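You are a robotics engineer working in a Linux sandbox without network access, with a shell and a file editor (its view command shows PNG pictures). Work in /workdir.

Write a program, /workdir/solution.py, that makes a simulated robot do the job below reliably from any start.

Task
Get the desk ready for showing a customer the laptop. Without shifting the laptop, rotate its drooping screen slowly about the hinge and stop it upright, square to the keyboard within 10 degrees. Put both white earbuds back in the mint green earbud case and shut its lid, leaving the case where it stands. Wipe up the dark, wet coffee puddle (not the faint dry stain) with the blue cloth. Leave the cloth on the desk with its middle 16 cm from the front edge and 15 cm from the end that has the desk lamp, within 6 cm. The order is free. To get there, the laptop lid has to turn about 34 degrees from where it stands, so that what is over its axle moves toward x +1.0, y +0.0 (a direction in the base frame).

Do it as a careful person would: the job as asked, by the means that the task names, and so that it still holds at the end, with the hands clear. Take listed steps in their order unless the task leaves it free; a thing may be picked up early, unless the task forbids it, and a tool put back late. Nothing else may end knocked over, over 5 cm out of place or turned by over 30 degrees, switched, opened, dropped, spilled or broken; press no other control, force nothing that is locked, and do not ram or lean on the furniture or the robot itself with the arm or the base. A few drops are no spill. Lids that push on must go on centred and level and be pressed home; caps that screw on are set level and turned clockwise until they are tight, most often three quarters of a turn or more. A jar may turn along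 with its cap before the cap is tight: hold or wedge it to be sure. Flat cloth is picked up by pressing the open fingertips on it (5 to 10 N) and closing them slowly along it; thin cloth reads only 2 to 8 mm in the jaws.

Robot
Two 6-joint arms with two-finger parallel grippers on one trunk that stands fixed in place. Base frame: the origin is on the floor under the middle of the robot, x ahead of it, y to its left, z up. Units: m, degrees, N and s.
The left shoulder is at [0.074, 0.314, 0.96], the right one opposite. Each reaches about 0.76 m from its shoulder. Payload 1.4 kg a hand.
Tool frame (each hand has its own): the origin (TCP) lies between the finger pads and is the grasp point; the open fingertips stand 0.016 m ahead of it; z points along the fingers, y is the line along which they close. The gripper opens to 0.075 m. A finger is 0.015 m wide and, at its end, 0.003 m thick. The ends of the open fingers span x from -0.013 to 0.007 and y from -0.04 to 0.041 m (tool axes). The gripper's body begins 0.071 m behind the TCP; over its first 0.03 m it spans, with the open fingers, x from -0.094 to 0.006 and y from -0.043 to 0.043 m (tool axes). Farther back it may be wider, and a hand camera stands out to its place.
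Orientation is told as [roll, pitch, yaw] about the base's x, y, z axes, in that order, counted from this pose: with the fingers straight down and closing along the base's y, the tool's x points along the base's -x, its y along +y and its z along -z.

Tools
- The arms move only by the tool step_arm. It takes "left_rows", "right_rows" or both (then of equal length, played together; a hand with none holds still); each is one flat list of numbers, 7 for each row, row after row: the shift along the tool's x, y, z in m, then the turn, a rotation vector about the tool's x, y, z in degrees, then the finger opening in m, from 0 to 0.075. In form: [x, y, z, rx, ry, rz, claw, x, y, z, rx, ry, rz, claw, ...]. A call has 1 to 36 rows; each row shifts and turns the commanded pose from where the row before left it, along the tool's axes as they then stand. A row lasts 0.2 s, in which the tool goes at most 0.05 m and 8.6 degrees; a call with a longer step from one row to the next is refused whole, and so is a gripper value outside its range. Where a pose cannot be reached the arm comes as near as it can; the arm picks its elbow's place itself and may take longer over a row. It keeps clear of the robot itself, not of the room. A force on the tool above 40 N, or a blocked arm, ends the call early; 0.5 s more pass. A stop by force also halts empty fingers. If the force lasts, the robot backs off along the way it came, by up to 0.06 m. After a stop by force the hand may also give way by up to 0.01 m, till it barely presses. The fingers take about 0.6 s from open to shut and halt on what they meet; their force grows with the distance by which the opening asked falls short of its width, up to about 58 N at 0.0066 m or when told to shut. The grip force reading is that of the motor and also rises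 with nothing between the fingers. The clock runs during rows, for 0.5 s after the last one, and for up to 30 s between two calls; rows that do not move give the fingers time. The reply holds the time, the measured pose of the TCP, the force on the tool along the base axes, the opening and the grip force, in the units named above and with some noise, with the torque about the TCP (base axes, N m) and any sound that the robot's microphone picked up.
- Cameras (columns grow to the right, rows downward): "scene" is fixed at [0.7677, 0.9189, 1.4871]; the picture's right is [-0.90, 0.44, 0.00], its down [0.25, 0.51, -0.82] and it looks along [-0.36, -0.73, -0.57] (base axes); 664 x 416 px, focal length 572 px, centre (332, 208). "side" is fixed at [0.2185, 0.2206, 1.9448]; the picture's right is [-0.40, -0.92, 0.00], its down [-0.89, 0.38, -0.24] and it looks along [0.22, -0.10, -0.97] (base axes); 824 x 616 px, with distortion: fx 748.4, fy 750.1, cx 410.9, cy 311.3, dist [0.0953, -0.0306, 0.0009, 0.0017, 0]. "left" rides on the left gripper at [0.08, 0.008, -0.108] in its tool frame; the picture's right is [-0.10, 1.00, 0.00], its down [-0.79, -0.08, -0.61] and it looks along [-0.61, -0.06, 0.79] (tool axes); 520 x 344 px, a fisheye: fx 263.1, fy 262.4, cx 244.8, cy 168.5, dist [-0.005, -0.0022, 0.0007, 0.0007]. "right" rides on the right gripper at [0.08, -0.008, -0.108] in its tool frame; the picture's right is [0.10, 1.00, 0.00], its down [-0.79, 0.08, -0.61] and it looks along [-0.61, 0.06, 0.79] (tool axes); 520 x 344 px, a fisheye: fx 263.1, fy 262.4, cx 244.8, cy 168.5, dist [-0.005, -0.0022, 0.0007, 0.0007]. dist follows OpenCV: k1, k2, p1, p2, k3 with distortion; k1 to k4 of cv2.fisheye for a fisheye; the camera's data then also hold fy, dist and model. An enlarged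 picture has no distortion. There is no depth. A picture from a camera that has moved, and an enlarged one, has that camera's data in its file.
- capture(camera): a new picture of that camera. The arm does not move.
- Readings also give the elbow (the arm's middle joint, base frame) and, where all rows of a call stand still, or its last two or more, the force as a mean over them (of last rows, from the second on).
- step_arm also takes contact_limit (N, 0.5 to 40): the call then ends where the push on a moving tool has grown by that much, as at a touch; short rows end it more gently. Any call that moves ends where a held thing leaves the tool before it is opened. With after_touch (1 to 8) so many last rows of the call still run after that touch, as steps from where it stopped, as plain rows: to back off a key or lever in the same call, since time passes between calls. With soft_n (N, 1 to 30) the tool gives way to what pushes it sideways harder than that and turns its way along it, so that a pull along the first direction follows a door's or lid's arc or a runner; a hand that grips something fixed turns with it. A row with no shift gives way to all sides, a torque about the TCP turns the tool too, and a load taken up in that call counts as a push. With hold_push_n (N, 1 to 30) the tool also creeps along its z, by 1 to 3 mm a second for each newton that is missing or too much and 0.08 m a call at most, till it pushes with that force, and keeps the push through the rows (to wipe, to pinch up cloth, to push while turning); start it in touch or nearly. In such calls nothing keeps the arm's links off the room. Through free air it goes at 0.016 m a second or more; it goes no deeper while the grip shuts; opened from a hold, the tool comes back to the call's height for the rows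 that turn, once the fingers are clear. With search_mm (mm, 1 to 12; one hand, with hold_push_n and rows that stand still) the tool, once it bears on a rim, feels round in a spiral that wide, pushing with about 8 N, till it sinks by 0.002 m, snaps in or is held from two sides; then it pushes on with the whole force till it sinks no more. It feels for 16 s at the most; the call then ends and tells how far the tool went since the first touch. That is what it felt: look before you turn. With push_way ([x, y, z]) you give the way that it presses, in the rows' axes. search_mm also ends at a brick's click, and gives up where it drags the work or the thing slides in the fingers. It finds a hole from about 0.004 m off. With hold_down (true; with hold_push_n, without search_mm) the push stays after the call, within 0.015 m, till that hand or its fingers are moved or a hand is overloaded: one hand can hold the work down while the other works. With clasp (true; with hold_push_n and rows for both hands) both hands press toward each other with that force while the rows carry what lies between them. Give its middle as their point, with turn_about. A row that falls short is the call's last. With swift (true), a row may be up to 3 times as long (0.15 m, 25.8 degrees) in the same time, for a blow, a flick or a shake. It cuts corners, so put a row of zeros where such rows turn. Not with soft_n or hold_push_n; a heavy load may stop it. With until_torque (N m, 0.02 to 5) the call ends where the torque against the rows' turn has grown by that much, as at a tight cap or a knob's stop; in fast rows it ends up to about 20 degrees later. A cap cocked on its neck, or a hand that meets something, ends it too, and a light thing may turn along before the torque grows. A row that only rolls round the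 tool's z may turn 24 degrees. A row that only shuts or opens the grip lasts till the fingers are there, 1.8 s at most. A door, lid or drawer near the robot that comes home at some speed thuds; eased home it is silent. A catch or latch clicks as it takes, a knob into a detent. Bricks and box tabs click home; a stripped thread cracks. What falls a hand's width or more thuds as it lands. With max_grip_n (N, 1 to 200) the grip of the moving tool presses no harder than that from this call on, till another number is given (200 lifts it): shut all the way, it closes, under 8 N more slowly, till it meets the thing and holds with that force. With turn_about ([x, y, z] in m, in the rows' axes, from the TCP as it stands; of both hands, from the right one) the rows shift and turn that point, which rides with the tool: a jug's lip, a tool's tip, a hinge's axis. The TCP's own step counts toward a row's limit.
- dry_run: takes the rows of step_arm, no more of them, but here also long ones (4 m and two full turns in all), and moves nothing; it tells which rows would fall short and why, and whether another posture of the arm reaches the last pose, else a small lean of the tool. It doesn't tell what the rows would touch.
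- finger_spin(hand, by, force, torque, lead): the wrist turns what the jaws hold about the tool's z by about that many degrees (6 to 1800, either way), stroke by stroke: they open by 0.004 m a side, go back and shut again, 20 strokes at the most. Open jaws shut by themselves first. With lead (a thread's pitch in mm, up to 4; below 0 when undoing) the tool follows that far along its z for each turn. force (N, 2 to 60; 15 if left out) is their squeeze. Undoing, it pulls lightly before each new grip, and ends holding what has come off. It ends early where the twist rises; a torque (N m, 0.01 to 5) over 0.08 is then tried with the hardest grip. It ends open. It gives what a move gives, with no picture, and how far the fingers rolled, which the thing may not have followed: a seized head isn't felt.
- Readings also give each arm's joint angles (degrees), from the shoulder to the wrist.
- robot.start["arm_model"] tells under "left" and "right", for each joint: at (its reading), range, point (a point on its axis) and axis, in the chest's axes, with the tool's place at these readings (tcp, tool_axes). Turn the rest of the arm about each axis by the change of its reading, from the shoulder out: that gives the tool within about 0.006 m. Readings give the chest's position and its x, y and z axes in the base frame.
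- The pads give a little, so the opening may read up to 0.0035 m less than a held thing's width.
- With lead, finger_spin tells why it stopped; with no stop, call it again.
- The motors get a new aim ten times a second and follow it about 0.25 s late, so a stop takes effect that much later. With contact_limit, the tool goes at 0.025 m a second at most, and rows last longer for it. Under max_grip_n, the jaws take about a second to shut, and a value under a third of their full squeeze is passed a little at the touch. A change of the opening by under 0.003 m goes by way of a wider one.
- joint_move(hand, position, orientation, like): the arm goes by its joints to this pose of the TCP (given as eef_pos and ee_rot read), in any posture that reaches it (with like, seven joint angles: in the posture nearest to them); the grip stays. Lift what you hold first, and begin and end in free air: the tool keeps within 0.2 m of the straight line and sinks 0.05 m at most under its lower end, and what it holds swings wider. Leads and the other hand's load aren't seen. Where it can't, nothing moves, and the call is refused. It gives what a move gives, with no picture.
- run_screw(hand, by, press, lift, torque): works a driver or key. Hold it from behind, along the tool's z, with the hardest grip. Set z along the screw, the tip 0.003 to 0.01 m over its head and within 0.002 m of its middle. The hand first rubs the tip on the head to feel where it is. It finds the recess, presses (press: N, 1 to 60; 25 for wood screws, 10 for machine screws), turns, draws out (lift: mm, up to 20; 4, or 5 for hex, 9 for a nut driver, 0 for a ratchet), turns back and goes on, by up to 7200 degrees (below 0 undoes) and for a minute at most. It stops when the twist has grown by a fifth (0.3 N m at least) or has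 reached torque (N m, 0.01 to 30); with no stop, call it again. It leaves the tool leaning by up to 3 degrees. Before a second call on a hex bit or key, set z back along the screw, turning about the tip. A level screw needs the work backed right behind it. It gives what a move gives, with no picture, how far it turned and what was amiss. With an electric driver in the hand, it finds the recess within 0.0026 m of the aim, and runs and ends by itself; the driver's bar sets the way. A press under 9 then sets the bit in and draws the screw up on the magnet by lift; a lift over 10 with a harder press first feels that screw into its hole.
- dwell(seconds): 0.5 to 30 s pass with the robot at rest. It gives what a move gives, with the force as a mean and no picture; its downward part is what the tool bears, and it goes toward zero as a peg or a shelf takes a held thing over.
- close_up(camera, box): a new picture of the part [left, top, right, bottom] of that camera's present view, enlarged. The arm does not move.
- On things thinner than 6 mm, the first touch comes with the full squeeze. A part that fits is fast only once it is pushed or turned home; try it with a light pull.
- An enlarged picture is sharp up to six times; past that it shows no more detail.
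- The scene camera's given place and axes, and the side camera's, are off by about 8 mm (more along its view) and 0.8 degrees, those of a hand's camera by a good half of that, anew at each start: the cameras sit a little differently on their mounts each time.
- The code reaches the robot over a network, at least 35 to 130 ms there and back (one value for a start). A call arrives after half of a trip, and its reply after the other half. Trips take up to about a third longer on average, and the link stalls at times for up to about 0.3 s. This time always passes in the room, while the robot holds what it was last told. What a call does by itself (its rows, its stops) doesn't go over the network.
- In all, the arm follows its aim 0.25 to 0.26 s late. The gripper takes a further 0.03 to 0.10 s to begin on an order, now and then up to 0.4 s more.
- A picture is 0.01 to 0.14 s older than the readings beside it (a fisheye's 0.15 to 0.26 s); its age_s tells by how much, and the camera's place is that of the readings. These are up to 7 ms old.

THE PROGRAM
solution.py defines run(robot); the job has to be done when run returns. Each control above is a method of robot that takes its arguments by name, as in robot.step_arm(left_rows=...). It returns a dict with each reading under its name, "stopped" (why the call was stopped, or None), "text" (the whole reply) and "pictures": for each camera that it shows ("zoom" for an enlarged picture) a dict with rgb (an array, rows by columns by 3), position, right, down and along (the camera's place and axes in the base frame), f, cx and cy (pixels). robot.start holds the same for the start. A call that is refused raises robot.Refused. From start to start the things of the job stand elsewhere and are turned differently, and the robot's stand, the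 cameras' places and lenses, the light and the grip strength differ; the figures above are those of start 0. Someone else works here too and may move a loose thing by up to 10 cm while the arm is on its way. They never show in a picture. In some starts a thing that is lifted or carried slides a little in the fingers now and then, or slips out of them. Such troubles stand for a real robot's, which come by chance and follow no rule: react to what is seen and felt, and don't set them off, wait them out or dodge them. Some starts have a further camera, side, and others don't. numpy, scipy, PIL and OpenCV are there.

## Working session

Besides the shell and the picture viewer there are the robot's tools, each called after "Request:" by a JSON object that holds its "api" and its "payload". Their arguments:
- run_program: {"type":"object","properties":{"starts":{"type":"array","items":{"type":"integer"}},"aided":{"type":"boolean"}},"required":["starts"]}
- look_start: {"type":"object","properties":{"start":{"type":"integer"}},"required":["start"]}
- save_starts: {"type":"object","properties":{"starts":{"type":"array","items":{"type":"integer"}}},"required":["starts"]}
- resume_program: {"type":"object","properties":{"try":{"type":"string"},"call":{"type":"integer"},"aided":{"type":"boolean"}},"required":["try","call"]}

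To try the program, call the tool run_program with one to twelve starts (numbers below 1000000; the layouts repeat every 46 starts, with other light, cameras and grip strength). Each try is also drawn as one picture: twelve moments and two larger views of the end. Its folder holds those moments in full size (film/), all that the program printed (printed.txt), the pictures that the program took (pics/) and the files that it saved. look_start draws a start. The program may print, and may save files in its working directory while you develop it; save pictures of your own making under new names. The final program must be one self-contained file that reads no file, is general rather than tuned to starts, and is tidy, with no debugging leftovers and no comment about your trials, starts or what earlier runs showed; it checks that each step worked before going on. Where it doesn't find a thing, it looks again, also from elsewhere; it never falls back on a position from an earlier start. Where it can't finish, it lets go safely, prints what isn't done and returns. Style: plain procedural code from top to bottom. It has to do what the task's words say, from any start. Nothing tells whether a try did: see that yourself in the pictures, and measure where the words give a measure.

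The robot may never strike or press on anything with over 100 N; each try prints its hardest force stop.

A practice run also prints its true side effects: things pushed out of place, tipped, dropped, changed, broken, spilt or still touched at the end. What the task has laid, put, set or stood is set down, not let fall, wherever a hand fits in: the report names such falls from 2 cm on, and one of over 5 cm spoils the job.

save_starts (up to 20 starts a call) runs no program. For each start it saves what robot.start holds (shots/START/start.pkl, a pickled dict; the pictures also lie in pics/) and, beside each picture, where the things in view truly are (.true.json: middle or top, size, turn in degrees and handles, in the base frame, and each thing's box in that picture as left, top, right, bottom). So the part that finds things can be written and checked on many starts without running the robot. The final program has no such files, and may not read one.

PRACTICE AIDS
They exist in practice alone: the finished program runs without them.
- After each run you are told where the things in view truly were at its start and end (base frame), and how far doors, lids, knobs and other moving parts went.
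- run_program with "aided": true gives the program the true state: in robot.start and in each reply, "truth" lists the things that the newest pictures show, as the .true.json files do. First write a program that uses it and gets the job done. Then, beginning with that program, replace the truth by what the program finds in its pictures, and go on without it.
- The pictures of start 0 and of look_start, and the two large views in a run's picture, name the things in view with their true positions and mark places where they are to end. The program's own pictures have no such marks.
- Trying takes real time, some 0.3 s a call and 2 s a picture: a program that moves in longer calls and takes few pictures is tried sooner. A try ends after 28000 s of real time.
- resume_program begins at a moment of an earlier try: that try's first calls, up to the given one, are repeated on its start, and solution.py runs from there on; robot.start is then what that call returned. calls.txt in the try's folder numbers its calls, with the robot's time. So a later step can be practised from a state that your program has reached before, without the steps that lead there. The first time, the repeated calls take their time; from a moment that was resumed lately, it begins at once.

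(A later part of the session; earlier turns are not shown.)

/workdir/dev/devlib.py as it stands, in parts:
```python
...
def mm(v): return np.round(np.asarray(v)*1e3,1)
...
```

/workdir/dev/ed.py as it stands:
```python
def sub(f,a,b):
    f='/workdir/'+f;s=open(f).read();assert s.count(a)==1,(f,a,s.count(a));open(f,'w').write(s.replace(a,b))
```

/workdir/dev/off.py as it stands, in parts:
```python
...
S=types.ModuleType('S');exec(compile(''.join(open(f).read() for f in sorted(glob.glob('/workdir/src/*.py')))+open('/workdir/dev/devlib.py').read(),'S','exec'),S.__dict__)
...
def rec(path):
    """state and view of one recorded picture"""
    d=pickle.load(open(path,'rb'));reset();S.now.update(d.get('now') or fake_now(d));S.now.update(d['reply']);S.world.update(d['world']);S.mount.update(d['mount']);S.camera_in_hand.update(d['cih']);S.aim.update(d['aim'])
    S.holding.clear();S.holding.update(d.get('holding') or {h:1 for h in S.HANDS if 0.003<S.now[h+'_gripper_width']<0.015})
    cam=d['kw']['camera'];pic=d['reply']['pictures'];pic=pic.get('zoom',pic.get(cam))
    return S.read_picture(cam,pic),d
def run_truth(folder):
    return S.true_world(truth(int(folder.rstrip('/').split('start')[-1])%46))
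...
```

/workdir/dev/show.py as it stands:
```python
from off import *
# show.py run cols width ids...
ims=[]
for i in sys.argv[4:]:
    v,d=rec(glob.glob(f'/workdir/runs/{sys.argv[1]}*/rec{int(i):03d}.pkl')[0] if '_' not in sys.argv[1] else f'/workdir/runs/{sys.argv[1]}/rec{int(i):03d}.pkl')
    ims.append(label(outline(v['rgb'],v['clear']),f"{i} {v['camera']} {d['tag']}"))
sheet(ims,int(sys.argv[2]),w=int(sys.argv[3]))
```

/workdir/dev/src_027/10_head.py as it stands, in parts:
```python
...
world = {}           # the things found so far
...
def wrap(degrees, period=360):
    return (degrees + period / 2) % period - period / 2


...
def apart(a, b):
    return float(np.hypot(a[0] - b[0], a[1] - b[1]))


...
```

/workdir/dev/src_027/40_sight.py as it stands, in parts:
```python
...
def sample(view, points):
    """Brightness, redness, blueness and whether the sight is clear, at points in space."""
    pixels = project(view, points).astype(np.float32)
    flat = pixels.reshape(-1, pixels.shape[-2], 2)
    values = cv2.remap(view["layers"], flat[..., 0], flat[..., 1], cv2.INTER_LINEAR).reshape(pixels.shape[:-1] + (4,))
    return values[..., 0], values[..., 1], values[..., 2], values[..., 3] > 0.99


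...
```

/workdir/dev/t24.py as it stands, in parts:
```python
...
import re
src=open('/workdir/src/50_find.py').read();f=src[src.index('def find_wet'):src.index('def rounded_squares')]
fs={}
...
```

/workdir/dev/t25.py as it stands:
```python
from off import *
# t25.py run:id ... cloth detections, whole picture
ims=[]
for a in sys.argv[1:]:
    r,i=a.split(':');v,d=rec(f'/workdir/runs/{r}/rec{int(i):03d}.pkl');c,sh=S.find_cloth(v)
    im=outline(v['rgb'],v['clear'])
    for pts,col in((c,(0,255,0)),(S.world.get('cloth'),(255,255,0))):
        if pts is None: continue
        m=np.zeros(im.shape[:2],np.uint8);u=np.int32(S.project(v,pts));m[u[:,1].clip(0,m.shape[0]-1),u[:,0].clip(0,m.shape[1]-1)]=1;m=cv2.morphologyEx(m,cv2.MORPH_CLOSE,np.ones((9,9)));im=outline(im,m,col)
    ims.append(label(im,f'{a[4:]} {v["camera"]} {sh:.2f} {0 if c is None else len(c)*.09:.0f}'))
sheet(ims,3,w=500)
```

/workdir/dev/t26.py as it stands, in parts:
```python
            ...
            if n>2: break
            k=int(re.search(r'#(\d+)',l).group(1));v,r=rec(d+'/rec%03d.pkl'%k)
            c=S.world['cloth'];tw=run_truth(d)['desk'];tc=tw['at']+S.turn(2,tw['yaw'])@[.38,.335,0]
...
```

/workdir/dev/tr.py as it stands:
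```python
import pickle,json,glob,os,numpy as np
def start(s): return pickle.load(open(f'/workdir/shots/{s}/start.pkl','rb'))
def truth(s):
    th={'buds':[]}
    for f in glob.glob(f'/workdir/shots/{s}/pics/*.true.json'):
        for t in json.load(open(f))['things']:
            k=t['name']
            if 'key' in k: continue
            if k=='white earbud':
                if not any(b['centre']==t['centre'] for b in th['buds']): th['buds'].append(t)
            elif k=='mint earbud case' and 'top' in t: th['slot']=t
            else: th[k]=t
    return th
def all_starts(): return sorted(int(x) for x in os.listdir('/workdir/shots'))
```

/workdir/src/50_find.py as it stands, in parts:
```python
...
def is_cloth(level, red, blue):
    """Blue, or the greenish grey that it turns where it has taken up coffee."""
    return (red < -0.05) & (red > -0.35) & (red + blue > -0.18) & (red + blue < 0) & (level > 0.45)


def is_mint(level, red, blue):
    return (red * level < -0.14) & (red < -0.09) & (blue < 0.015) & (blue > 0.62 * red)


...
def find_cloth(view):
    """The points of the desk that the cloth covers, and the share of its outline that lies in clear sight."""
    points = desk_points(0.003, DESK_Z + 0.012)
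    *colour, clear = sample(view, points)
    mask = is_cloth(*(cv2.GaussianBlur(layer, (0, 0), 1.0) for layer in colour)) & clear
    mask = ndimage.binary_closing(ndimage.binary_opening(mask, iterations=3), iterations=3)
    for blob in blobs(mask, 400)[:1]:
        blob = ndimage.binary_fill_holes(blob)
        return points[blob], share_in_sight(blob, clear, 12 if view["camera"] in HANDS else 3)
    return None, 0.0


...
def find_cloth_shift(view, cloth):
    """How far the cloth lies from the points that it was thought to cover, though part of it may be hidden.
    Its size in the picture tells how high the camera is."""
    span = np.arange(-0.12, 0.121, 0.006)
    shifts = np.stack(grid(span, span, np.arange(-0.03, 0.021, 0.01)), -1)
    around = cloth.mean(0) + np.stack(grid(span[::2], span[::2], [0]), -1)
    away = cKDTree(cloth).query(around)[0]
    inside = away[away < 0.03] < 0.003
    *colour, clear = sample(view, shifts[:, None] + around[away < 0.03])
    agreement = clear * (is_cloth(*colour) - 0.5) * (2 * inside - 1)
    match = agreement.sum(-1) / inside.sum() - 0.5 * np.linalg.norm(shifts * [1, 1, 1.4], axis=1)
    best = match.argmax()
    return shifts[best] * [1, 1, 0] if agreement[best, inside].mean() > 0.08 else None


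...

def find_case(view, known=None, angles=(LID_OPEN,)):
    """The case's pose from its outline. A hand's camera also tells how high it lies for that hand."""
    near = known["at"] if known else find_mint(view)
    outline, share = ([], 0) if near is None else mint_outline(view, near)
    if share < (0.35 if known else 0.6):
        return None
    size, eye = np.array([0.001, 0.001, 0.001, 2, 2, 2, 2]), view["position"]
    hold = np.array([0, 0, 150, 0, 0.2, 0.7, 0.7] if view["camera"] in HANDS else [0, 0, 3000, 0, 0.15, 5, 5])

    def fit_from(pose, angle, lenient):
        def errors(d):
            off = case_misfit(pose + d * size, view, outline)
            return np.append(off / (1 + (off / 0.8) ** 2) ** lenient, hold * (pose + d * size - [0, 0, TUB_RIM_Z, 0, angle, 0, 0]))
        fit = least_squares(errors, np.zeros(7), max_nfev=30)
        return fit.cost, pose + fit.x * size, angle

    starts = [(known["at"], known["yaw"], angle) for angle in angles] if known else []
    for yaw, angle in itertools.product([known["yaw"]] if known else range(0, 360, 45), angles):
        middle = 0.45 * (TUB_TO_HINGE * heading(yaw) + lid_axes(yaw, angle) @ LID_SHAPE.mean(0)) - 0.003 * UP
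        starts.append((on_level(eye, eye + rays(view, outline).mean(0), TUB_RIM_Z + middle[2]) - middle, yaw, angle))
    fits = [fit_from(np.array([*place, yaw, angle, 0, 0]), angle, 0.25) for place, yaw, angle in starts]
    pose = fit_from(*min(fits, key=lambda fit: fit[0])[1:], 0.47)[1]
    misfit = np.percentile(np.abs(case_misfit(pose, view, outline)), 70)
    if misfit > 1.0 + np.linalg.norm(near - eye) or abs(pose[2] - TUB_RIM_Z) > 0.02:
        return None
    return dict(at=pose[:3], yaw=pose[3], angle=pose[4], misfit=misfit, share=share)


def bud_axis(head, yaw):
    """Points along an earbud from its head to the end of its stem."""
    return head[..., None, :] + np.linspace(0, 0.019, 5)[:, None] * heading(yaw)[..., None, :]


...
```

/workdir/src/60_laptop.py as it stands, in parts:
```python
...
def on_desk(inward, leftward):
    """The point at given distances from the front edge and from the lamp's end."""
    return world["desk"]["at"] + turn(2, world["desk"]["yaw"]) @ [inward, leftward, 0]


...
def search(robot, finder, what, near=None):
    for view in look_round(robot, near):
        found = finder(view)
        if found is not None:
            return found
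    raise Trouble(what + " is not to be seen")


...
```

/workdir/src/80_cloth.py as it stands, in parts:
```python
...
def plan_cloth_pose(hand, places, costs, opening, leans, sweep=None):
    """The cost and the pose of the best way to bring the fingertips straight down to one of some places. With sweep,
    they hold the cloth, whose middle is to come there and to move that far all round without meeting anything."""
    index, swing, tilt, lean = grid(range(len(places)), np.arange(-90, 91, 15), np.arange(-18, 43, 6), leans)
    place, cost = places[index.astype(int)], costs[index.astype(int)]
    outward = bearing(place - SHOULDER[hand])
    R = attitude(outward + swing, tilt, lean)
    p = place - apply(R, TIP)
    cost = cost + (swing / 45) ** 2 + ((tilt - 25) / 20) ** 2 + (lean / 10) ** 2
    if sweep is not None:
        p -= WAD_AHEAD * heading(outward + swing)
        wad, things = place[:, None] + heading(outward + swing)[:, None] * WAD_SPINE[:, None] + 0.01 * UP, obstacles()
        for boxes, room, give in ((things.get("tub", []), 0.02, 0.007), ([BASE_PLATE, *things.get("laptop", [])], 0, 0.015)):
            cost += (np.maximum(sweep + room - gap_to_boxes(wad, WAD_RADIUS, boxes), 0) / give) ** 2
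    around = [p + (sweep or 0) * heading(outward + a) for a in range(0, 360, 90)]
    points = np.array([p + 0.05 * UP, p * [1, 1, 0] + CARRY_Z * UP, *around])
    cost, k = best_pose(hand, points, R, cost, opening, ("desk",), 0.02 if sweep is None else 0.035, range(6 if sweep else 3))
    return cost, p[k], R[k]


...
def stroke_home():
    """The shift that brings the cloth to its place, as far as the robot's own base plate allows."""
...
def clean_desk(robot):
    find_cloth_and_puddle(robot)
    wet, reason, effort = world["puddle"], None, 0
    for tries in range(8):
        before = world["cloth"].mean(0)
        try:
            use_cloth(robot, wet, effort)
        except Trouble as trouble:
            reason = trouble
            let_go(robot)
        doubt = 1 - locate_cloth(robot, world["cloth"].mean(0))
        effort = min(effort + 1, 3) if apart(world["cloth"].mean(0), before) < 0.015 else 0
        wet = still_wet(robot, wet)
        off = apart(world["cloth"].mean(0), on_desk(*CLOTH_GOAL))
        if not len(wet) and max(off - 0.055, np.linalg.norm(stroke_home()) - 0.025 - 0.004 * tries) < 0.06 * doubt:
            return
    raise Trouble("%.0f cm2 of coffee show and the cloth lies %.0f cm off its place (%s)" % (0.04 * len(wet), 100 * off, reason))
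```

View /workdir/view/a.png

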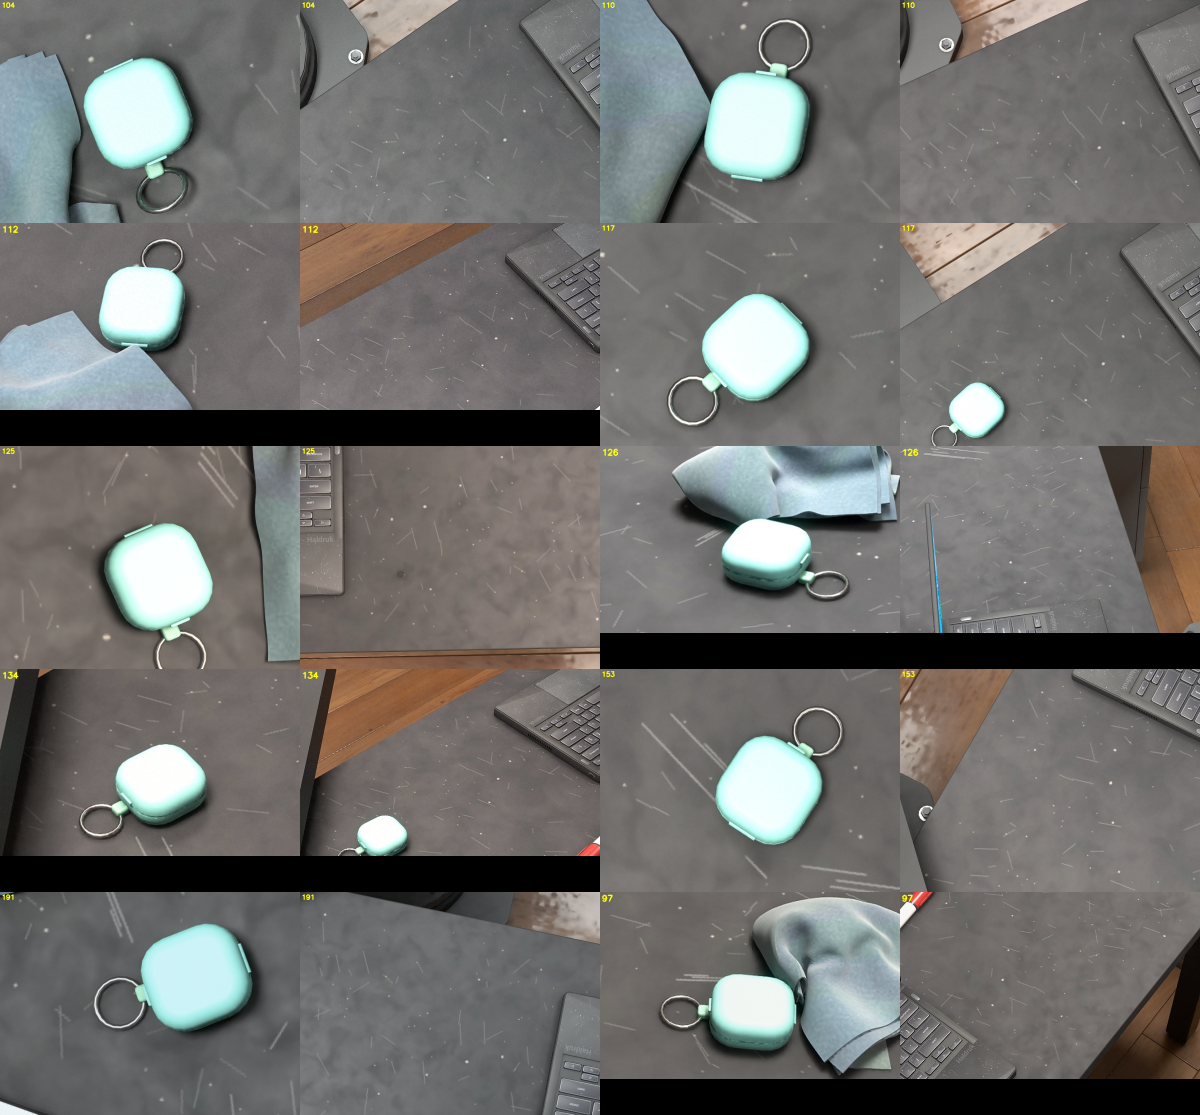

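```bash
cd /workdir && grep -l "slipped" runs/028*/log.txt; grep -l "no longer" runs/028*/log.txt; f=$(grep -l "slipped" runs/028*/log.txt); grep -B8 -A14 slipped $f | cut -c1-170; f=$(grep -l "no longer" runs/028*/log.txt); grep -B6 -A12 "no longer" $f | cut -c1-150; cd dev; python3 show.py 028_start104 3 420 28 29 30 31 32 33
```

```text
runs/028_start134/log.txt
runs/028_start191/log.txt
149 #19 see_bud True r at=203.3 -256.7 752.4 ya=126 ed=1.05
154 #19 touch_down pick_bud r want [ 208.4 -252.3  764.9] err [4.6 2.9 5.1] F [1.8, 2.3, 14.1]
154 #20 see_bud_between_fingers [ 204.3 -257.4  753.1] miss [2.6 1.3 6.2]
158 #20 touch_down pick_bud r want [ 206.  -254.7  770. ] err [3.  2.2 1. ] F [-1.1, 0.9, 9.4]
158 #21 see_bud_between_fingers [ 204.  -258.   754.1] miss [-0.3 -1.7  4.2]
163 #21 pick_bud right az 81 tilt -18 lean 17 head [ 0.7 -0.  18.3] stem [-0.95  0.31  0.01] w 0.0126
168 #22 see_case True r at=250.8 -323.3 765.0 ya=35.8 an=109 mi=0.295 sh=0.558 err [-2.6  0.1 -3.8]
169 #23 see_case True r at=250.8 -323.4 765.6 ya=35.4 an=109 mi=0.329 sh=0.473 err [-2.4  0.6 -2.4]
172 #23 TROUBLE in drop_in_case send : what the right hand held slipped out
177 #24 see_case True r at=250.0 -321.0 765.3 ya=37.3 an=110 mi=0.272 sh=1 err [-1.4  0.9 -2.6]
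177 #24 look_into_case [([-1.3, 13.2], -135, 0.95), ([3.8, -1.6], 171, 0.95)]
182 #25 see_case True r at=250.2 -319.6 762.7 ya=35.9 an=110 mi=0.361 sh=0.898 err [ 0.4  1.  -1. ]
191 #25 settle shut_lid az -53 tilt 0 lean -15 [-3.4  0.1 -0.7]
201 #25 heard: click
209 #26 see_case True r at=247.4 -322.7 767.1 ya=37.4 an=-0.141 mi=0.269 sh=1 err [-1.5  1.4 -1.6]
215 #27 find_puddle scene [ 91.3 520.8] area 48
215 #28 find_cloth scene [375.4 330.7] area 240 share 1.00
222 #29 find_cloth_shift [ 6.  6. -0.]
227 #29 touch_down pinch_cloth r want [ 395.6 -519.5  772.8] err [-6.2  5.3 -2.3] F [0.4, 0.4, 11.4]
243 #29 pinch_cloth right w 0.0085
254 #29 touch_down wipe r want [ 320.6 -179.5  785.8] err [-11.7  -3.5 -11.9] F [-1.4, -0.3, 10.0]
277 #29 wipe right az -53 tilt 12 lean 0
283 #31 look_for_coffee scene [104.7 466.2] area 0.4
343 #33 touch_down lay_cloth r want [ 145.1 -525.   785.9] err [-0.5  1.  -7.9] F [0.5, 0.7, 2.6]
350 #33 lay_cloth right az -95 tilt -6 lean -0 tip [172.4 139.3]
354 #34 find_cloth side [193.2 171.1] area 95 share 0.77
354 #35 find_cloth scene [202.  177.5] area 145 share 0.89
354 #37 look_for_coffee side 0 area 0.0
359 #38 find_cloth_shift False
359 #38 TROUBLE in  drag_cloth : the cloth is no longer where it was
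364 #39 find_cloth side [193.2 171.1] area 95 share 0.77
364 #40 find_cloth scene [201.8 177.5] area 146 share 0.89
364 #42 look_for_coffee side 0 area 0.0
370 #43 find_cloth_shift [-24. -18.  -0.]
377 #43 touch_down drag_cloth r want [ 197.1 -472.   770.9] err [ 1.6 -4.7 -8.1] F [1.2, 0.7, 7.0]
383 #43 drag_cloth right az -81 tilt -20 lean 0 [-61.1 -14.5  -0. ] 1
386 #44 find_cloth side [182.8 102.2] area 57 share 0.75
386 #45 find_cloth scene [176.8 117.1] area 119 share 0.82
386 #47 look_for_coffee side 0 area 0.0
```

View /workdir/view/a.png

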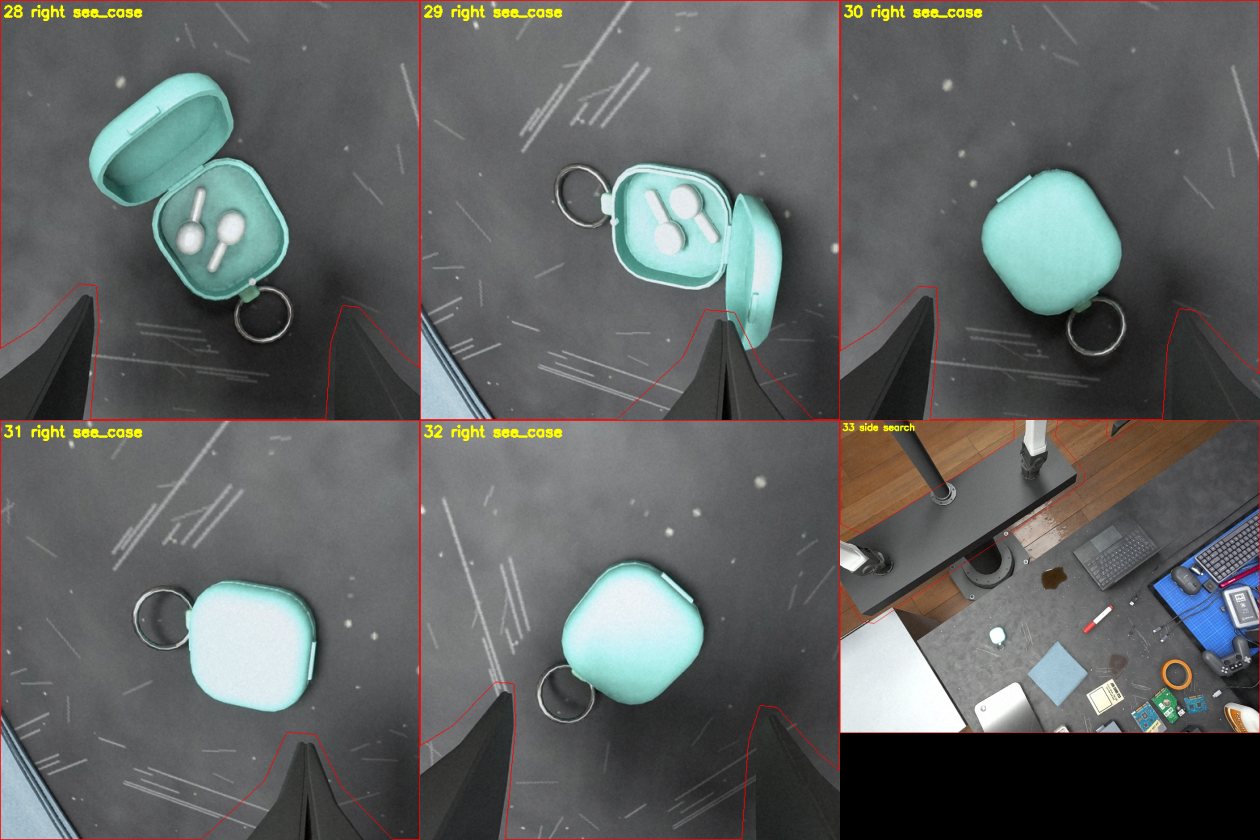

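```bash
cd /workdir/dev && grep -h "pick_bud [lr][ei]" ../runs/02[2-8]*/log.txt | awk '($10>=10||$10<=-10)' | cut -c1-130; cat > t27.py <<'E'
from off import *
import re
src=open('/workdir/src/50_find.py').read()
a=src.index('def find_case');b=src.index('def bud_axis')
exec(src[a:b].replace('    pose = fit_from(*min','    COST[:]=[min(f[0] for f in fits if f[2]==a) for a in angles];FIT[:]=fits\n    pose = fit_from(*min'),S.__dict__);S.COST=[];S.FIT=[]
for d in sorted(glob.glob('/workdir/runs/02[78]_*')):
    L=open(d+'/log.txt').read().split('\n');ks=[int(re.search(r'#(\d+)',l).group(1)) for l in L if 'see_case' in l][-3:]
    out=[]
    for k in ks:
        v,r=rec(d+'/rec%03d.pkl'%k);c=S.find_case(v,S.world['case'],(0,40,110));out.append('%s %s'%(c and round(c['angle']),np.round(S.COST).astype(int)))
    print(d[-9:],*out,sep=' | ')
E
python3 t27.py; python3 t25.py 028_start191:34 028_start191:35 028_start191:38 028_start191:43 028_start191:45 028_start125:41 028_start125:45 028_start125:49 028_start125:61
```

```text
65 #14 pick_bud right az 83 tilt -18 lean 17 head [ 0.3 -0.  16.9] stem [-0.96  0.3  -0.  ] w 0.0109
157 #24 pick_bud right az 130 tilt 12 lean -12 head [ 1.9  0.  14.1] stem [-0.98  0.01  0.2 ] w 0.0112
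82 #14 pick_bud left az 51 tilt 18 lean -11 head [ 1.7  0.  13.2] stem [-0.96  0.1   0.25] w 0.011
111 #15 pick_bud right az 94 tilt -6 lean 24 head [ 2.1 -0.  19.6] stem [-0.98  0.17  0.14] w 0.0112
94 #15 pick_bud left az -88 tilt 18 lean 11 head [ 1.1  0.  15.2] stem [ 0.95  0.02 -0.3 ] w 0.0112
95 #15 pick_bud right az -50 tilt 12 lean 12 head [ 0.9  0.  14.7] stem [ 0.98  0.01 -0.21] w 0.011
163 #21 pick_bud right az 81 tilt -18 lean 17 head [ 0.7 -0.  18.3] stem [-0.95  0.31  0.01] w 0.0126
_start107 | 110 [13 18 11] | -1 [ 7 35 19] | -4 [12 42 99]
_start145 | 113 [260 121  20] | 115 [198 241  15] | 1 [10 21 12]
7_start46 | 111 [336 106  18] | 110 [308 106  16] | 3 [16 22 19]
7_start49 | 112 [350 100  18] | 113 [216 160  10] | 0 [27 53 31]
7_start51 | 107 [249  97  15] | 105 [160  88  11] | 0 [ 6 14  8]
7_start64 | 110 [292 128  61] | 112 [260 130  34] | -2 [39 49 40]
7_start71 | 109 [261 217  11] | 110 [183 103  14] | 2 [ 8 20  9]
7_start89 | 111 [323 102  18] | 111 [180 120   8] | 0 [21 48 30]
_start104 | 110 [ 8 17  8] | 0 [ 8 32 14] | -1 [ 9 31 13]
_start110 | 111 [332  97  10] | 112 [271 111  18] | -1 [ 9 18 12]
_start112 | 112 [345  97  12] | 111 [199 102   7] | 1 [18 41 25]
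_start117 | 111 [ 8 20  8] | -2 [ 6 31 13] | -1 [ 6 30 13]
_start125 | 107 [334  92  14] | 110 [212 102  17] | -1 [11 29 15]
_start126 | 111 [332 104  15] | 111 [229 108  17] | 1 [20 43 26]
_start134 | 110 [307  99  16] | 111 [135 105  13] | 0 [16 28 18]
_start153 | 110 [12 18 11] | -2 [ 8 36 20] | -3 [11 38 97]
_start191 | 113 [273 111  12] | 114 [200 237  14] | 1 [13 24 14]
8_start97 | 107 [245 100  17] | 107 [167  89  13] | 1 [ 6 14  8]
```

View /workdir/view/a.png

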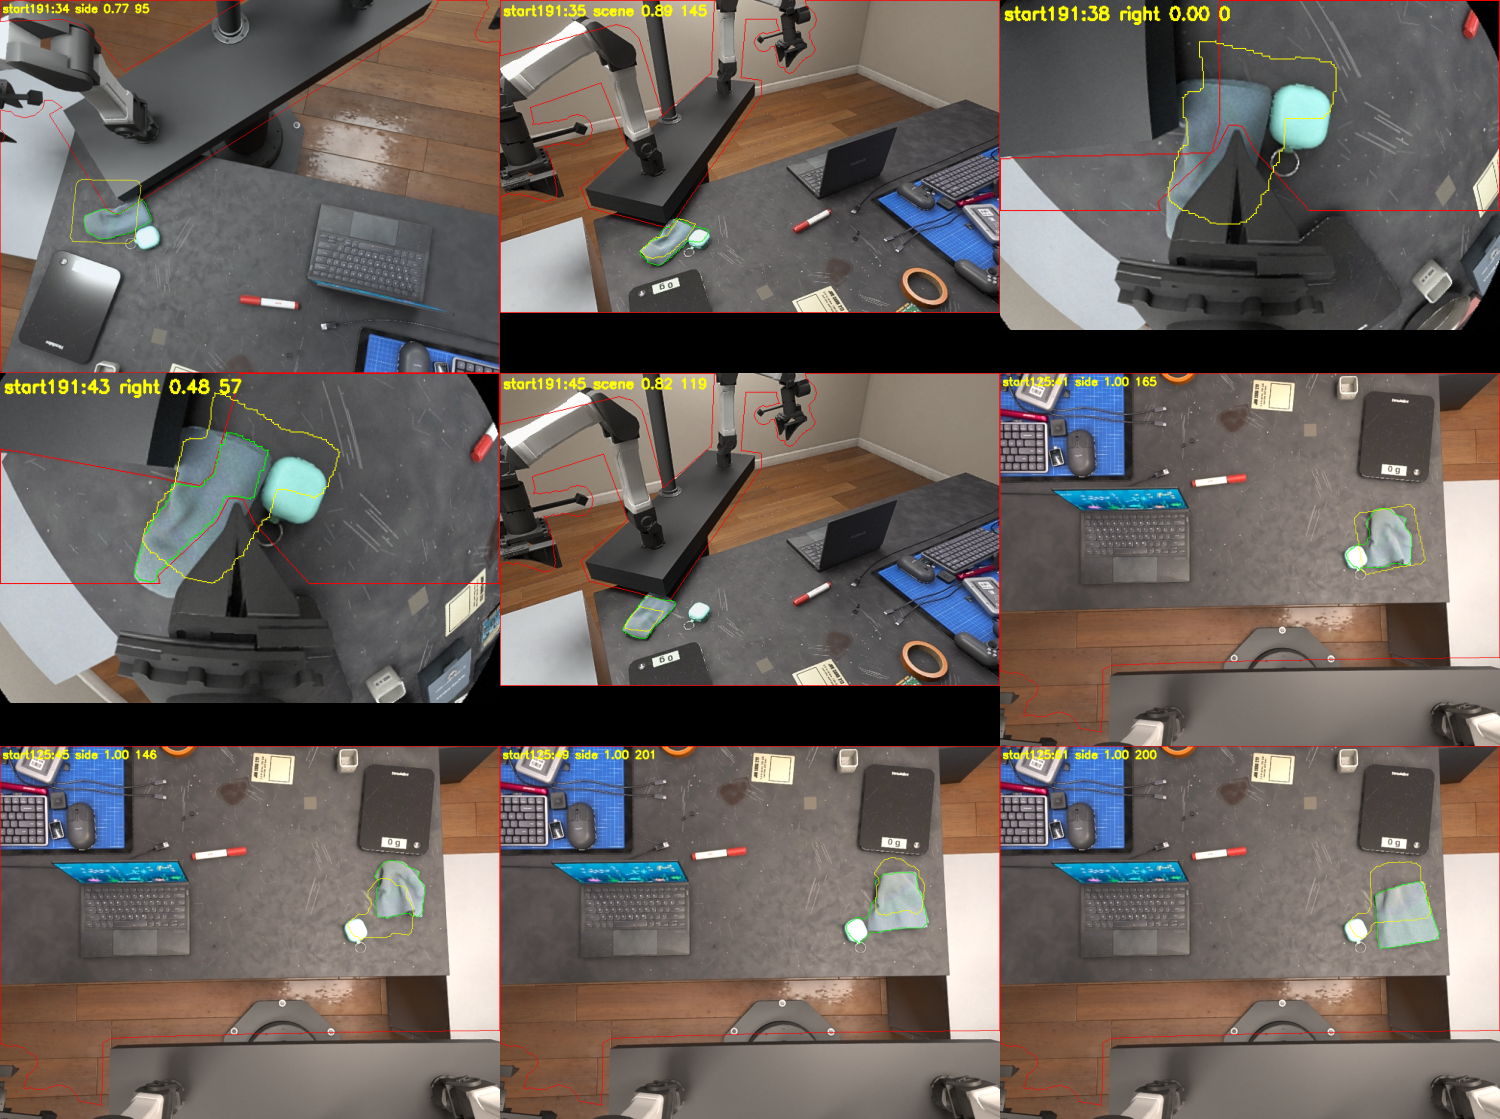

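```bash
cd /workdir/dev && python3 - <<'E'
from ed import sub
sub('src/50_find.py','''    return shifts[best] * [1, 1, 0] if agreement[best, inside].mean() > 0.08 else None
''','''    if agreement[best, inside].mean() > 0.08:
        return shifts[best] * [1, 1, 0]
    return None if sample(view, cloth[::5])[3].mean() > 0.4 else np.zeros(3)
''')
sub('src/50_find.py','''    mask = is_cloth(*(cv2.GaussianBlur(layer, (0, 0), 1.0) for layer in colour)) & clear
''','''    colour = [cv2.GaussianBlur(layer, (0, 0), 1.0) for layer in colour]
    mask = is_cloth(*colour) & clear
    if "case" in world:
        beside = np.linalg.norm(points - world["case"]["at"], axis=-1) < 0.06
        mask &= ~ndimage.binary_dilation(beside & is_mint(*colour) & (colour[0] > 1.5), iterations=2)
''')
sub('src/50_find.py','''min(fits, key=lambda fit: fit[0])[1:]''','''min(fits, key=lambda fit: fit[0] + 0.1 * fit[2])[1:]''')
sub('src/80_cloth.py','''((things.get("tub", []), 0.02, 0.007),''','''((things.get("tub", []), 0.02, 0.007), (things.get("ring", []), 0.01, 0.01),
                                  ''')
sub('src/80_cloth.py','''        if not len(wet) and max(off - 0.055, np.linalg.norm(stroke_home()) - 0.025 - 0.004 * tries) < 0.06 * doubt:
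            return''','''        good_enough = 0.055 if np.linalg.norm(stroke_home()) < 0.02 else min(0.03 + 0.004 * tries, 0.055)
        if not len(wet) and off < good_enough + 0.05 * doubt:
            return''')
E
python3 t25.py 028_start191:35 028_start125:41 028_start125:49 028_start125:61 $(for s in 97 110 112 126 104; do echo 028_start$s:$(grep find_cloth\  ../runs/028_start$s/log.txt | tail -1 | sed 's/.*#\([0-9]*\).*/\1/'); done)
```

```text
(no output)
```

View /workdir/view/a.png

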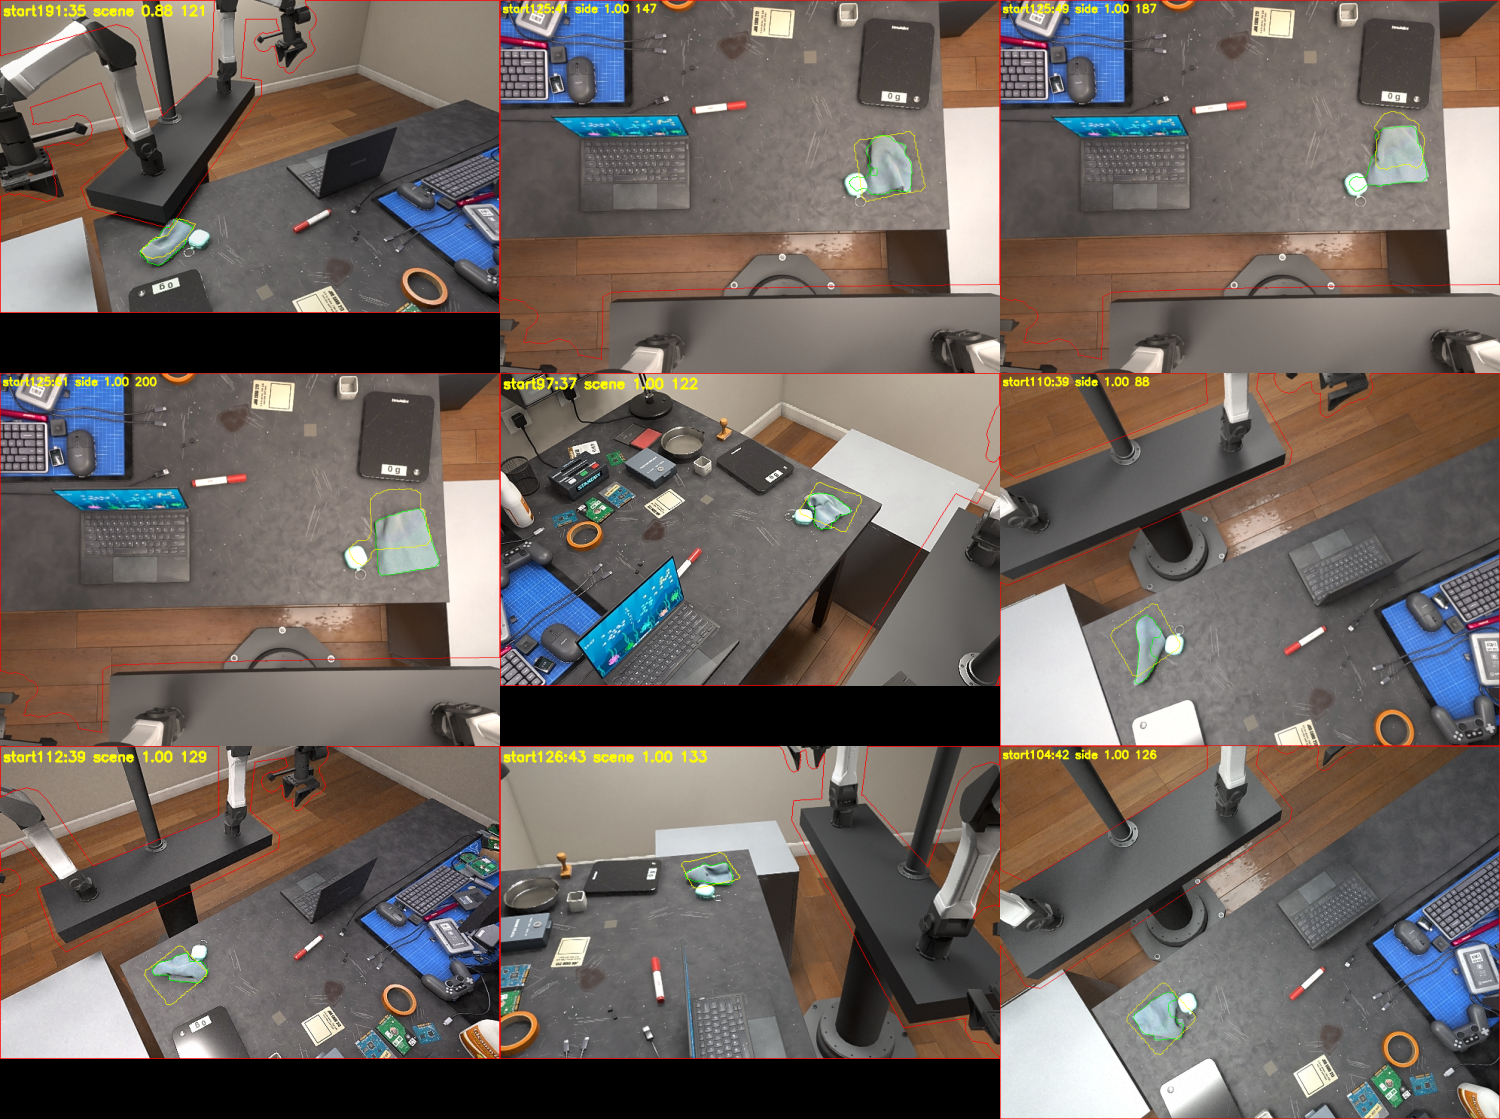

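```bash
cd /workdir/dev && python3 - <<'E'
from ed import sub
sub('src/50_find.py','''        beside = np.linalg.norm(points - world["case"]["at"], axis=-1) < 0.06
        mask &= ~ndimage.binary_dilation(beside & is_mint(*colour) & (colour[0] > 1.5), iterations=2)
''','''        case = (np.linalg.norm(points - world["case"]["at"], axis=-1) < 0.06) & is_mint(*colour) & (colour[0] > 1.5)
        mask &= ~ndimage.binary_fill_holes(ndimage.binary_dilation(case, iterations=3))
''')
E
python3 - <<'E'
from off import *
for a in '028_start191:35 028_start125:41 028_start125:49 028_start104:42 028_start97:37 028_start110:39 028_start126:43'.split():
    r,i=a.split(':');v,d=rec(f'/workdir/runs/{r}/rec{int(i):03d}.pkl');c,sh=S.find_cloth(v);print(a,len(c)*.09,sh,np.linalg.norm(c-S.world['case']['at'],axis=1).min())
E
python3 show.py 028_start134 3 420 19 20 21 22 23 24
```

```text
028_start191:35 119.78999999999999 0.8778280542986425 0.028857190893550533
028_start125:41 138.6 1.0 0.005250608091657767
028_start125:49 181.26 1.0 0.005250608091657767
028_start104:42 122.49 1.0 0.05125420971776188
028_start97:37 121.14 1.0 0.03523675714876602
028_start110:39 84.33 1.0 0.04542574748389583
028_start126:43 133.29 1.0 0.03965579650568932
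```

View /workdir/view/a.png

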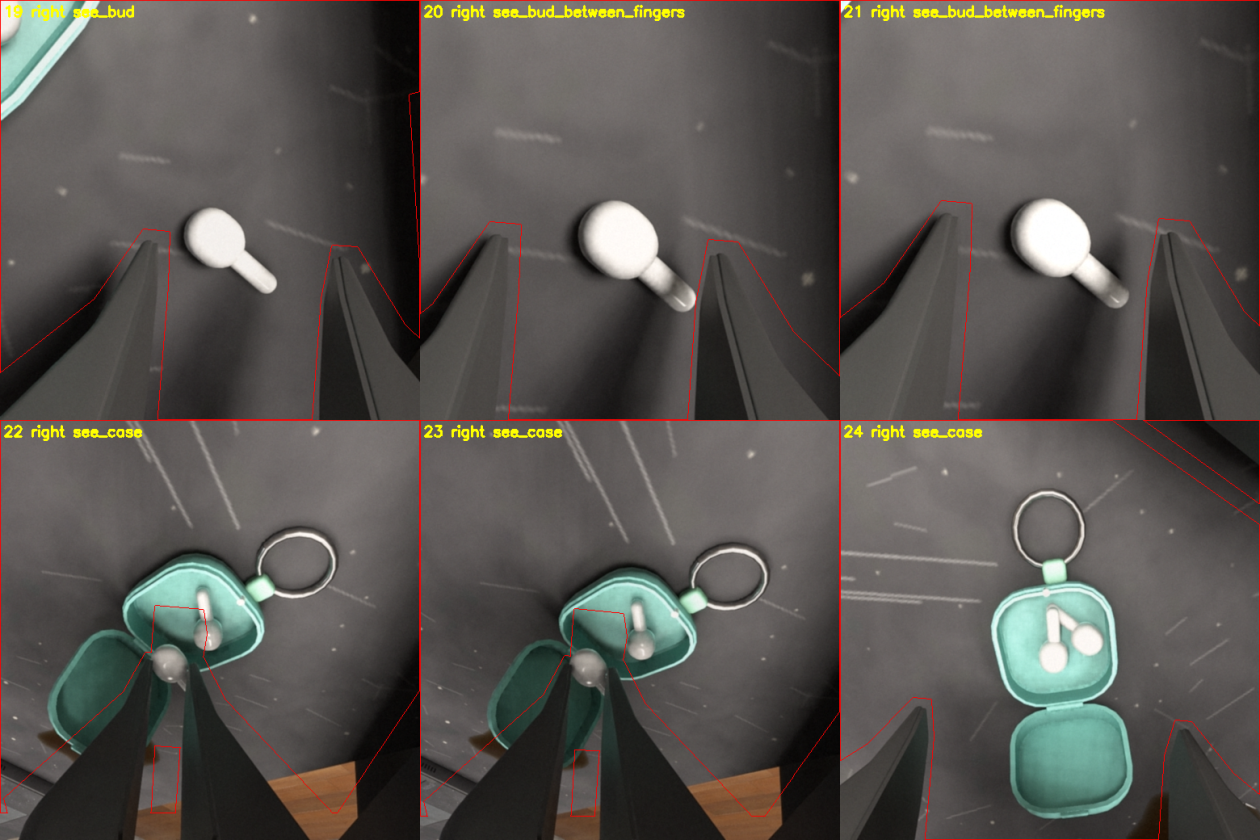

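```bash
cd /workdir/dev && python3 - <<'E'
from ed import sub
sub('src/50_find.py','''    colour = [cv2.GaussianBlur(layer, (0, 0), 1.0) for layer in colour]
    mask = is_cloth(*colour) & clear
    if "case" in world:
        case = (np.linalg.norm(points - world["case"]["at"], axis=-1) < 0.06) & is_mint(*colour) & (colour[0] > 1.5)
        mask &= ~ndimage.binary_fill_holes(ndimage.binary_dilation(case, iterations=3))
''','''    mask = is_cloth(*(cv2.GaussianBlur(layer, (0, 0), 1.0) for layer in colour)) & clear
    if "case" in world:
        mask &= np.linalg.norm(points - world["case"]["at"], axis=-1) > 0.042
''')
E
python3 - <<'E'
from off import *
for a in '028_start191:35 028_start125:41 028_start125:49 028_start104:42 028_start97:37 028_start110:39 028_start126:43'.split():
    r,i=a.split(':');v,d=rec(f'/workdir/runs/{r}/rec{int(i):03d}.pkl');c,sh=S.find_cloth(v);S.world['cloth']=c;print(a,round(len(c)*.09),sh,S.mm(c.mean(0)-S.on_desk(.16,.15)),S.mm(S.stroke_home()))
E
grep -c "heard: click" ../runs/02[4-8]*/log.txt | grep -v ":1$"; grep -h heard ../runs/02[2-8]*/log.txt | cut -d' ' -f3- | sort | uniq -c
```

```text
028_start191:35 114 0.8778280542986425 [ 35.8 -18.5  12. ] [-35.8  -5.5  -0. ]
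028_start125:41 135 1.0 [-16.8  -7.4  12. ] [16.8 -4.6 -0. ]
028_start125:49 171 1.0 [  4.8 -30.2  12. ] [ 7.2  6.2 -0. ]
028_start104:42 138 1.0 [-18.7   0.2  12. ] [ 12.7 -12.2  -0. ]
028_start97:37 123 1.0 [-36.8 -10.6  12. ] [ 0.8 -1.4 -0. ]
028_start110:39 98 1.0 [-20.4   8.5  12. ] [ 14.4 -14.5  -0. ]
028_start126:43 133 1.0 [-20.9   1.7  12. ] [14.9 -7.7 -0. ]
../runs/025_start53/log.txt:0
     35 heard: click
```

```bash
cd /workdir && grep -H "TROUBLE\|see_bud False\|see_case False" runs/02[1-8]*/log.txt | grep -v "cloth is no longer" | cut -c6-170 | head -40; tail -5 runs/028_start134/calls.txt; grep -il "someone\|moved\|slid" runs/*/calls.txt | head
```

```text
021_start3/log.txt:58 #17 TROUBLE in drop_in_case see_case : the case is no longer where it was
021_start3/log.txt:120 #25 TROUBLE in drop_in_case see_case : the case is no longer where it was
021_start3/log.txt:234 #38 TROUBLE in pick_bud see_bud : no earbud lies where one was seen
021_start3/log.txt:263 #42 TROUBLE in pick_bud see_bud : no earbud lies where one was seen
021_start3/log.txt:300 #47 TROUBLE in pack_bud pick_bud : the left hand cannot get at an earbud
021_start3/log.txt:332 #52 TROUBLE in pack_bud pick_bud : the left hand cannot get at an earbud
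021_start3/log.txt:364 #57 TROUBLE in pack_bud pick_bud : the left hand cannot get at an earbud
022_start5/log.txt:123 #21 see_bud False r at=621.3 5.8 747.5 ya=32 ed=0.707
022_start5/log.txt:128 #22 TROUBLE in pick_bud see_bud : no earbud lies where one was seen
022_start5/log.txt:162 #27 see_bud False r at=609.1 13.7 747.2 ya=198 ed=0.826
022_start5/log.txt:167 #28 see_bud False r at=615.8 17.8 747.4 ya=12 ed=0.718
022_start5/log.txt:182 #30 TROUBLE in pack_bud pick_bud : an earbud was not caught by its head
022_start5/log.txt:219 #35 see_bud False r at=612.3 22.1 746.4 ya=202 ed=0.873
022_start5/log.txt:224 #36 see_bud False r at=612.5 26.9 746.1 ya=2 ed=0.718
022_start5/log.txt:234 #38 TROUBLE in pick_bud see_bud : no earbud lies where one was seen
022_start5/log.txt:273 #44 see_bud False r at=612.7 28.2 746.4 ya=28 ed=0.714
022_start5/log.txt:278 #44 TROUBLE in pack_bud pick_bud : an earbud was not caught by its head
022_start5/log.txt:317 #49 see_bud False r at=614.4 25.6 746.4 ya=210 ed=0.853
022_start5/log.txt:322 #50 see_bud False r at=620.2 39.3 746.0 ya=16 ed=0.752
022_start5/log.txt:327 #51 TROUBLE in pick_bud see_bud : no earbud lies where one was seen
022_start5/log.txt:361 #56 see_bud False r at=616.5 26.2 746.3 ya=222 ed=0.81
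022_start5/log.txt:366 #57 see_bud False r at=617.5 31.9 746.2 ya=20 ed=0.705
022_start5/log.txt:381 #59 TROUBLE in pack_bud pick_bud : an earbud was not caught by its head
022_start5/log.txt:412 #63 see_bud False r at=621.3 44.9 755.6 ya=64 ed=0.788
022_start5/log.txt:438 #67 TROUBLE in pack_bud pick_bud : an earbud was not caught by its head
023_start67/log.txt:236 #35 TROUBLE in  search : a further earbud is not to be seen
024_start53/log.txt:397 #36 TROUBLE in lay_cloth send : the right arm stopped early (stopped in row 13 (right hand): the force on the tool passed its limit at 47 N (
024_start53/log.txt:427 #40 TROUBLE in pinch_cloth send : the right arm stopped early (stopped in row 1 (right hand): the held thing left the tool; the commanded pos
024_start53/log.txt:451 #44 TROUBLE in pinch_cloth send : the right arm stopped early (stopped in row 1 (right hand): the held thing left the tool; the commanded pos
024_start53/log.txt:474 #48 TROUBLE in pinch_cloth send : the right arm stopped early (stopped in row 2 (right hand): the held thing left the tool; the commanded pos
024_start53/log.txt:500 #52 TROUBLE in pinch_cloth send : the right arm stopped early (stopped in row 2 (right hand): the held thing left the tool; the commanded pos
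024_start53/log.txt:524 #56 TROUBLE in pinch_cloth send : the right arm stopped early (stopped in row 2 (right hand): the held thing left the tool; the commanded pos
024_start53/log.txt:565 #60 TROUBLE in lay_cloth send : the right arm stopped early (stopped in row 13 (right hand): the force on the tool passed its limit at 46 N (
024_start53/log.txt:651 #74 TROUBLE in  search : the cloth is not to be seen
025_start53/log.txt:20 #6 TROUBLE in  send : the right arm stopped early (stopped in row 5 (right hand): the force on the tool changed by as much as was asked (hand 
026_start99/log.txt:487 #47 TROUBLE in lay_cloth send : the right arm stopped early (stopped in row 6 (right hand): the force on the tool passed its limit at 41 N (t
026_start99/log.txt:529 #56 TROUBLE in pinch_cloth send : what the right hand held slipped out
026_start99/log.txt:592 #62 TROUBLE in pinch_cloth send : what the right hand held slipped out
027_start107/log.txt:441 #57 TROUBLE in pinch_cloth send : what the right hand held slipped out
027_start64/log.txt:56 #9 see_case False r at=527.2 -101.5 763.7 ya=-27.8 an=111 mi=0.316 sh=1 err [ 0.   1.4 -0. ]
145 333.8 s capture
146 334.0 s capture
147 334.2 s close_up
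148 334.4 s close_up
149 334.5 s close_up
```

```bash
cd /workdir/dev && cat > t28.py <<'E'
from off import *
import re
for d in sorted(glob.glob('/workdir/runs/%s_*'%sys.argv[1])):
    try: L=open(d+'/log.txt').read().split('\n')
    except: continue
    W=run_truth(d);out=[]
    for l in L:
        m=re.search(r'see_bud \w+ \w at=(\S+) (\S+) \S+ ya=(\S+)',l)
        if m:
            p=np.array([float(m[1]),float(m[2]),0])/1e3;b=min(W['buds'],key=lambda b:S.apart(b['at'],p));out.append('%.0f/%.0f'%(1e3*S.apart(b['at'],p),S.wrap(float(m[3])-b['yaw'])))
    c=[1e3*S.apart(W['case']['at'],np.array([float(m[1]),float(m[2])])/1e3) for l in L for m in [re.search(r'see_case \w+ \w at=(\S+) (\S+)',l)] if m]
    print(d[14:],*out,'case max %.0f'%max(c or [0]))
E
python3 t28.py '02[3-8]'
```

```text
023_start5 11/3 11/3 5/2 4/2 case max 8
023_start58 4/1 3/1 4/0 6/0 case max 7
023_start67 2/0 1/0 5/4 4/-2 case max 8
023_start80 9/1 5/1 6/-1 5/-1 case max 17
023_start86 11/-4 8/-2 18/-6 17/-4 case max 26
023_start91 2/-2 2/-2 6/-3 6/-5 case max 7
024_start48 3/2 2/2 7/4 4/4 case max 11
024_start53 4/2 3/2 8/2 6/0 case max 30
024_start63 9/-1 6/-1 5/1 7/1 case max 9
024_start75 8/1 8/1 4/3 3/1 case max 9
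025_start53 case max 0
026_start61 14/-5 8/-5 11/-2 7/-2 case max 29
026_start73 5/1 4/1 7/0 5/0 case max 9
026_start88 7/-5 11/-5 3/-1 3/-1 case max 8
026_start99 10/4 2/4 3/2 5/2 case max 23
027_start107 15/-3 8/-5 11/0 8/-2 case max 30
027_start145 4/2 6/4 12/2 15/0 case max 23
027_start46 1/-3 12/-3 7/-1 5/1 case max 8
027_start49 6/-2 4/-2 11/2 10/4 case max 10
027_start51 10/3 11/1 8/2 4/2 case max 13
027_start64 6/3 5/3 5/-1 5/-1 case max 16
027_start71 3/1 4/-1 4/1 6/1 case max 7
027_start89 4/1 6/1 7/0 4/2 case max 7
028_start104 6/1 4/1 5/0 6/2 case max 6
028_start110 5/1 5/1 5/-1 4/-1 case max 7
028_start112 12/0 11/0 13/-2 11/0 case max 20
028_start117 4/1 4/3 3/1 2/-1 case max 7
028_start125 8/-1 8/1 19/-1 13/-1 case max 13
028_start126 6/-1 6/-1 10/1 5/1 case max 17
028_start134 2/-1 2/-1 7/-3 7/-3 case max 5
028_start153 11/-2 7/-2 16/-5 9/-5 case max 29
028_start191 8/4 5/4 9/2 5/2 case max 25
028_start97 10/3 9/3 7/2 8/2 case max 9
```

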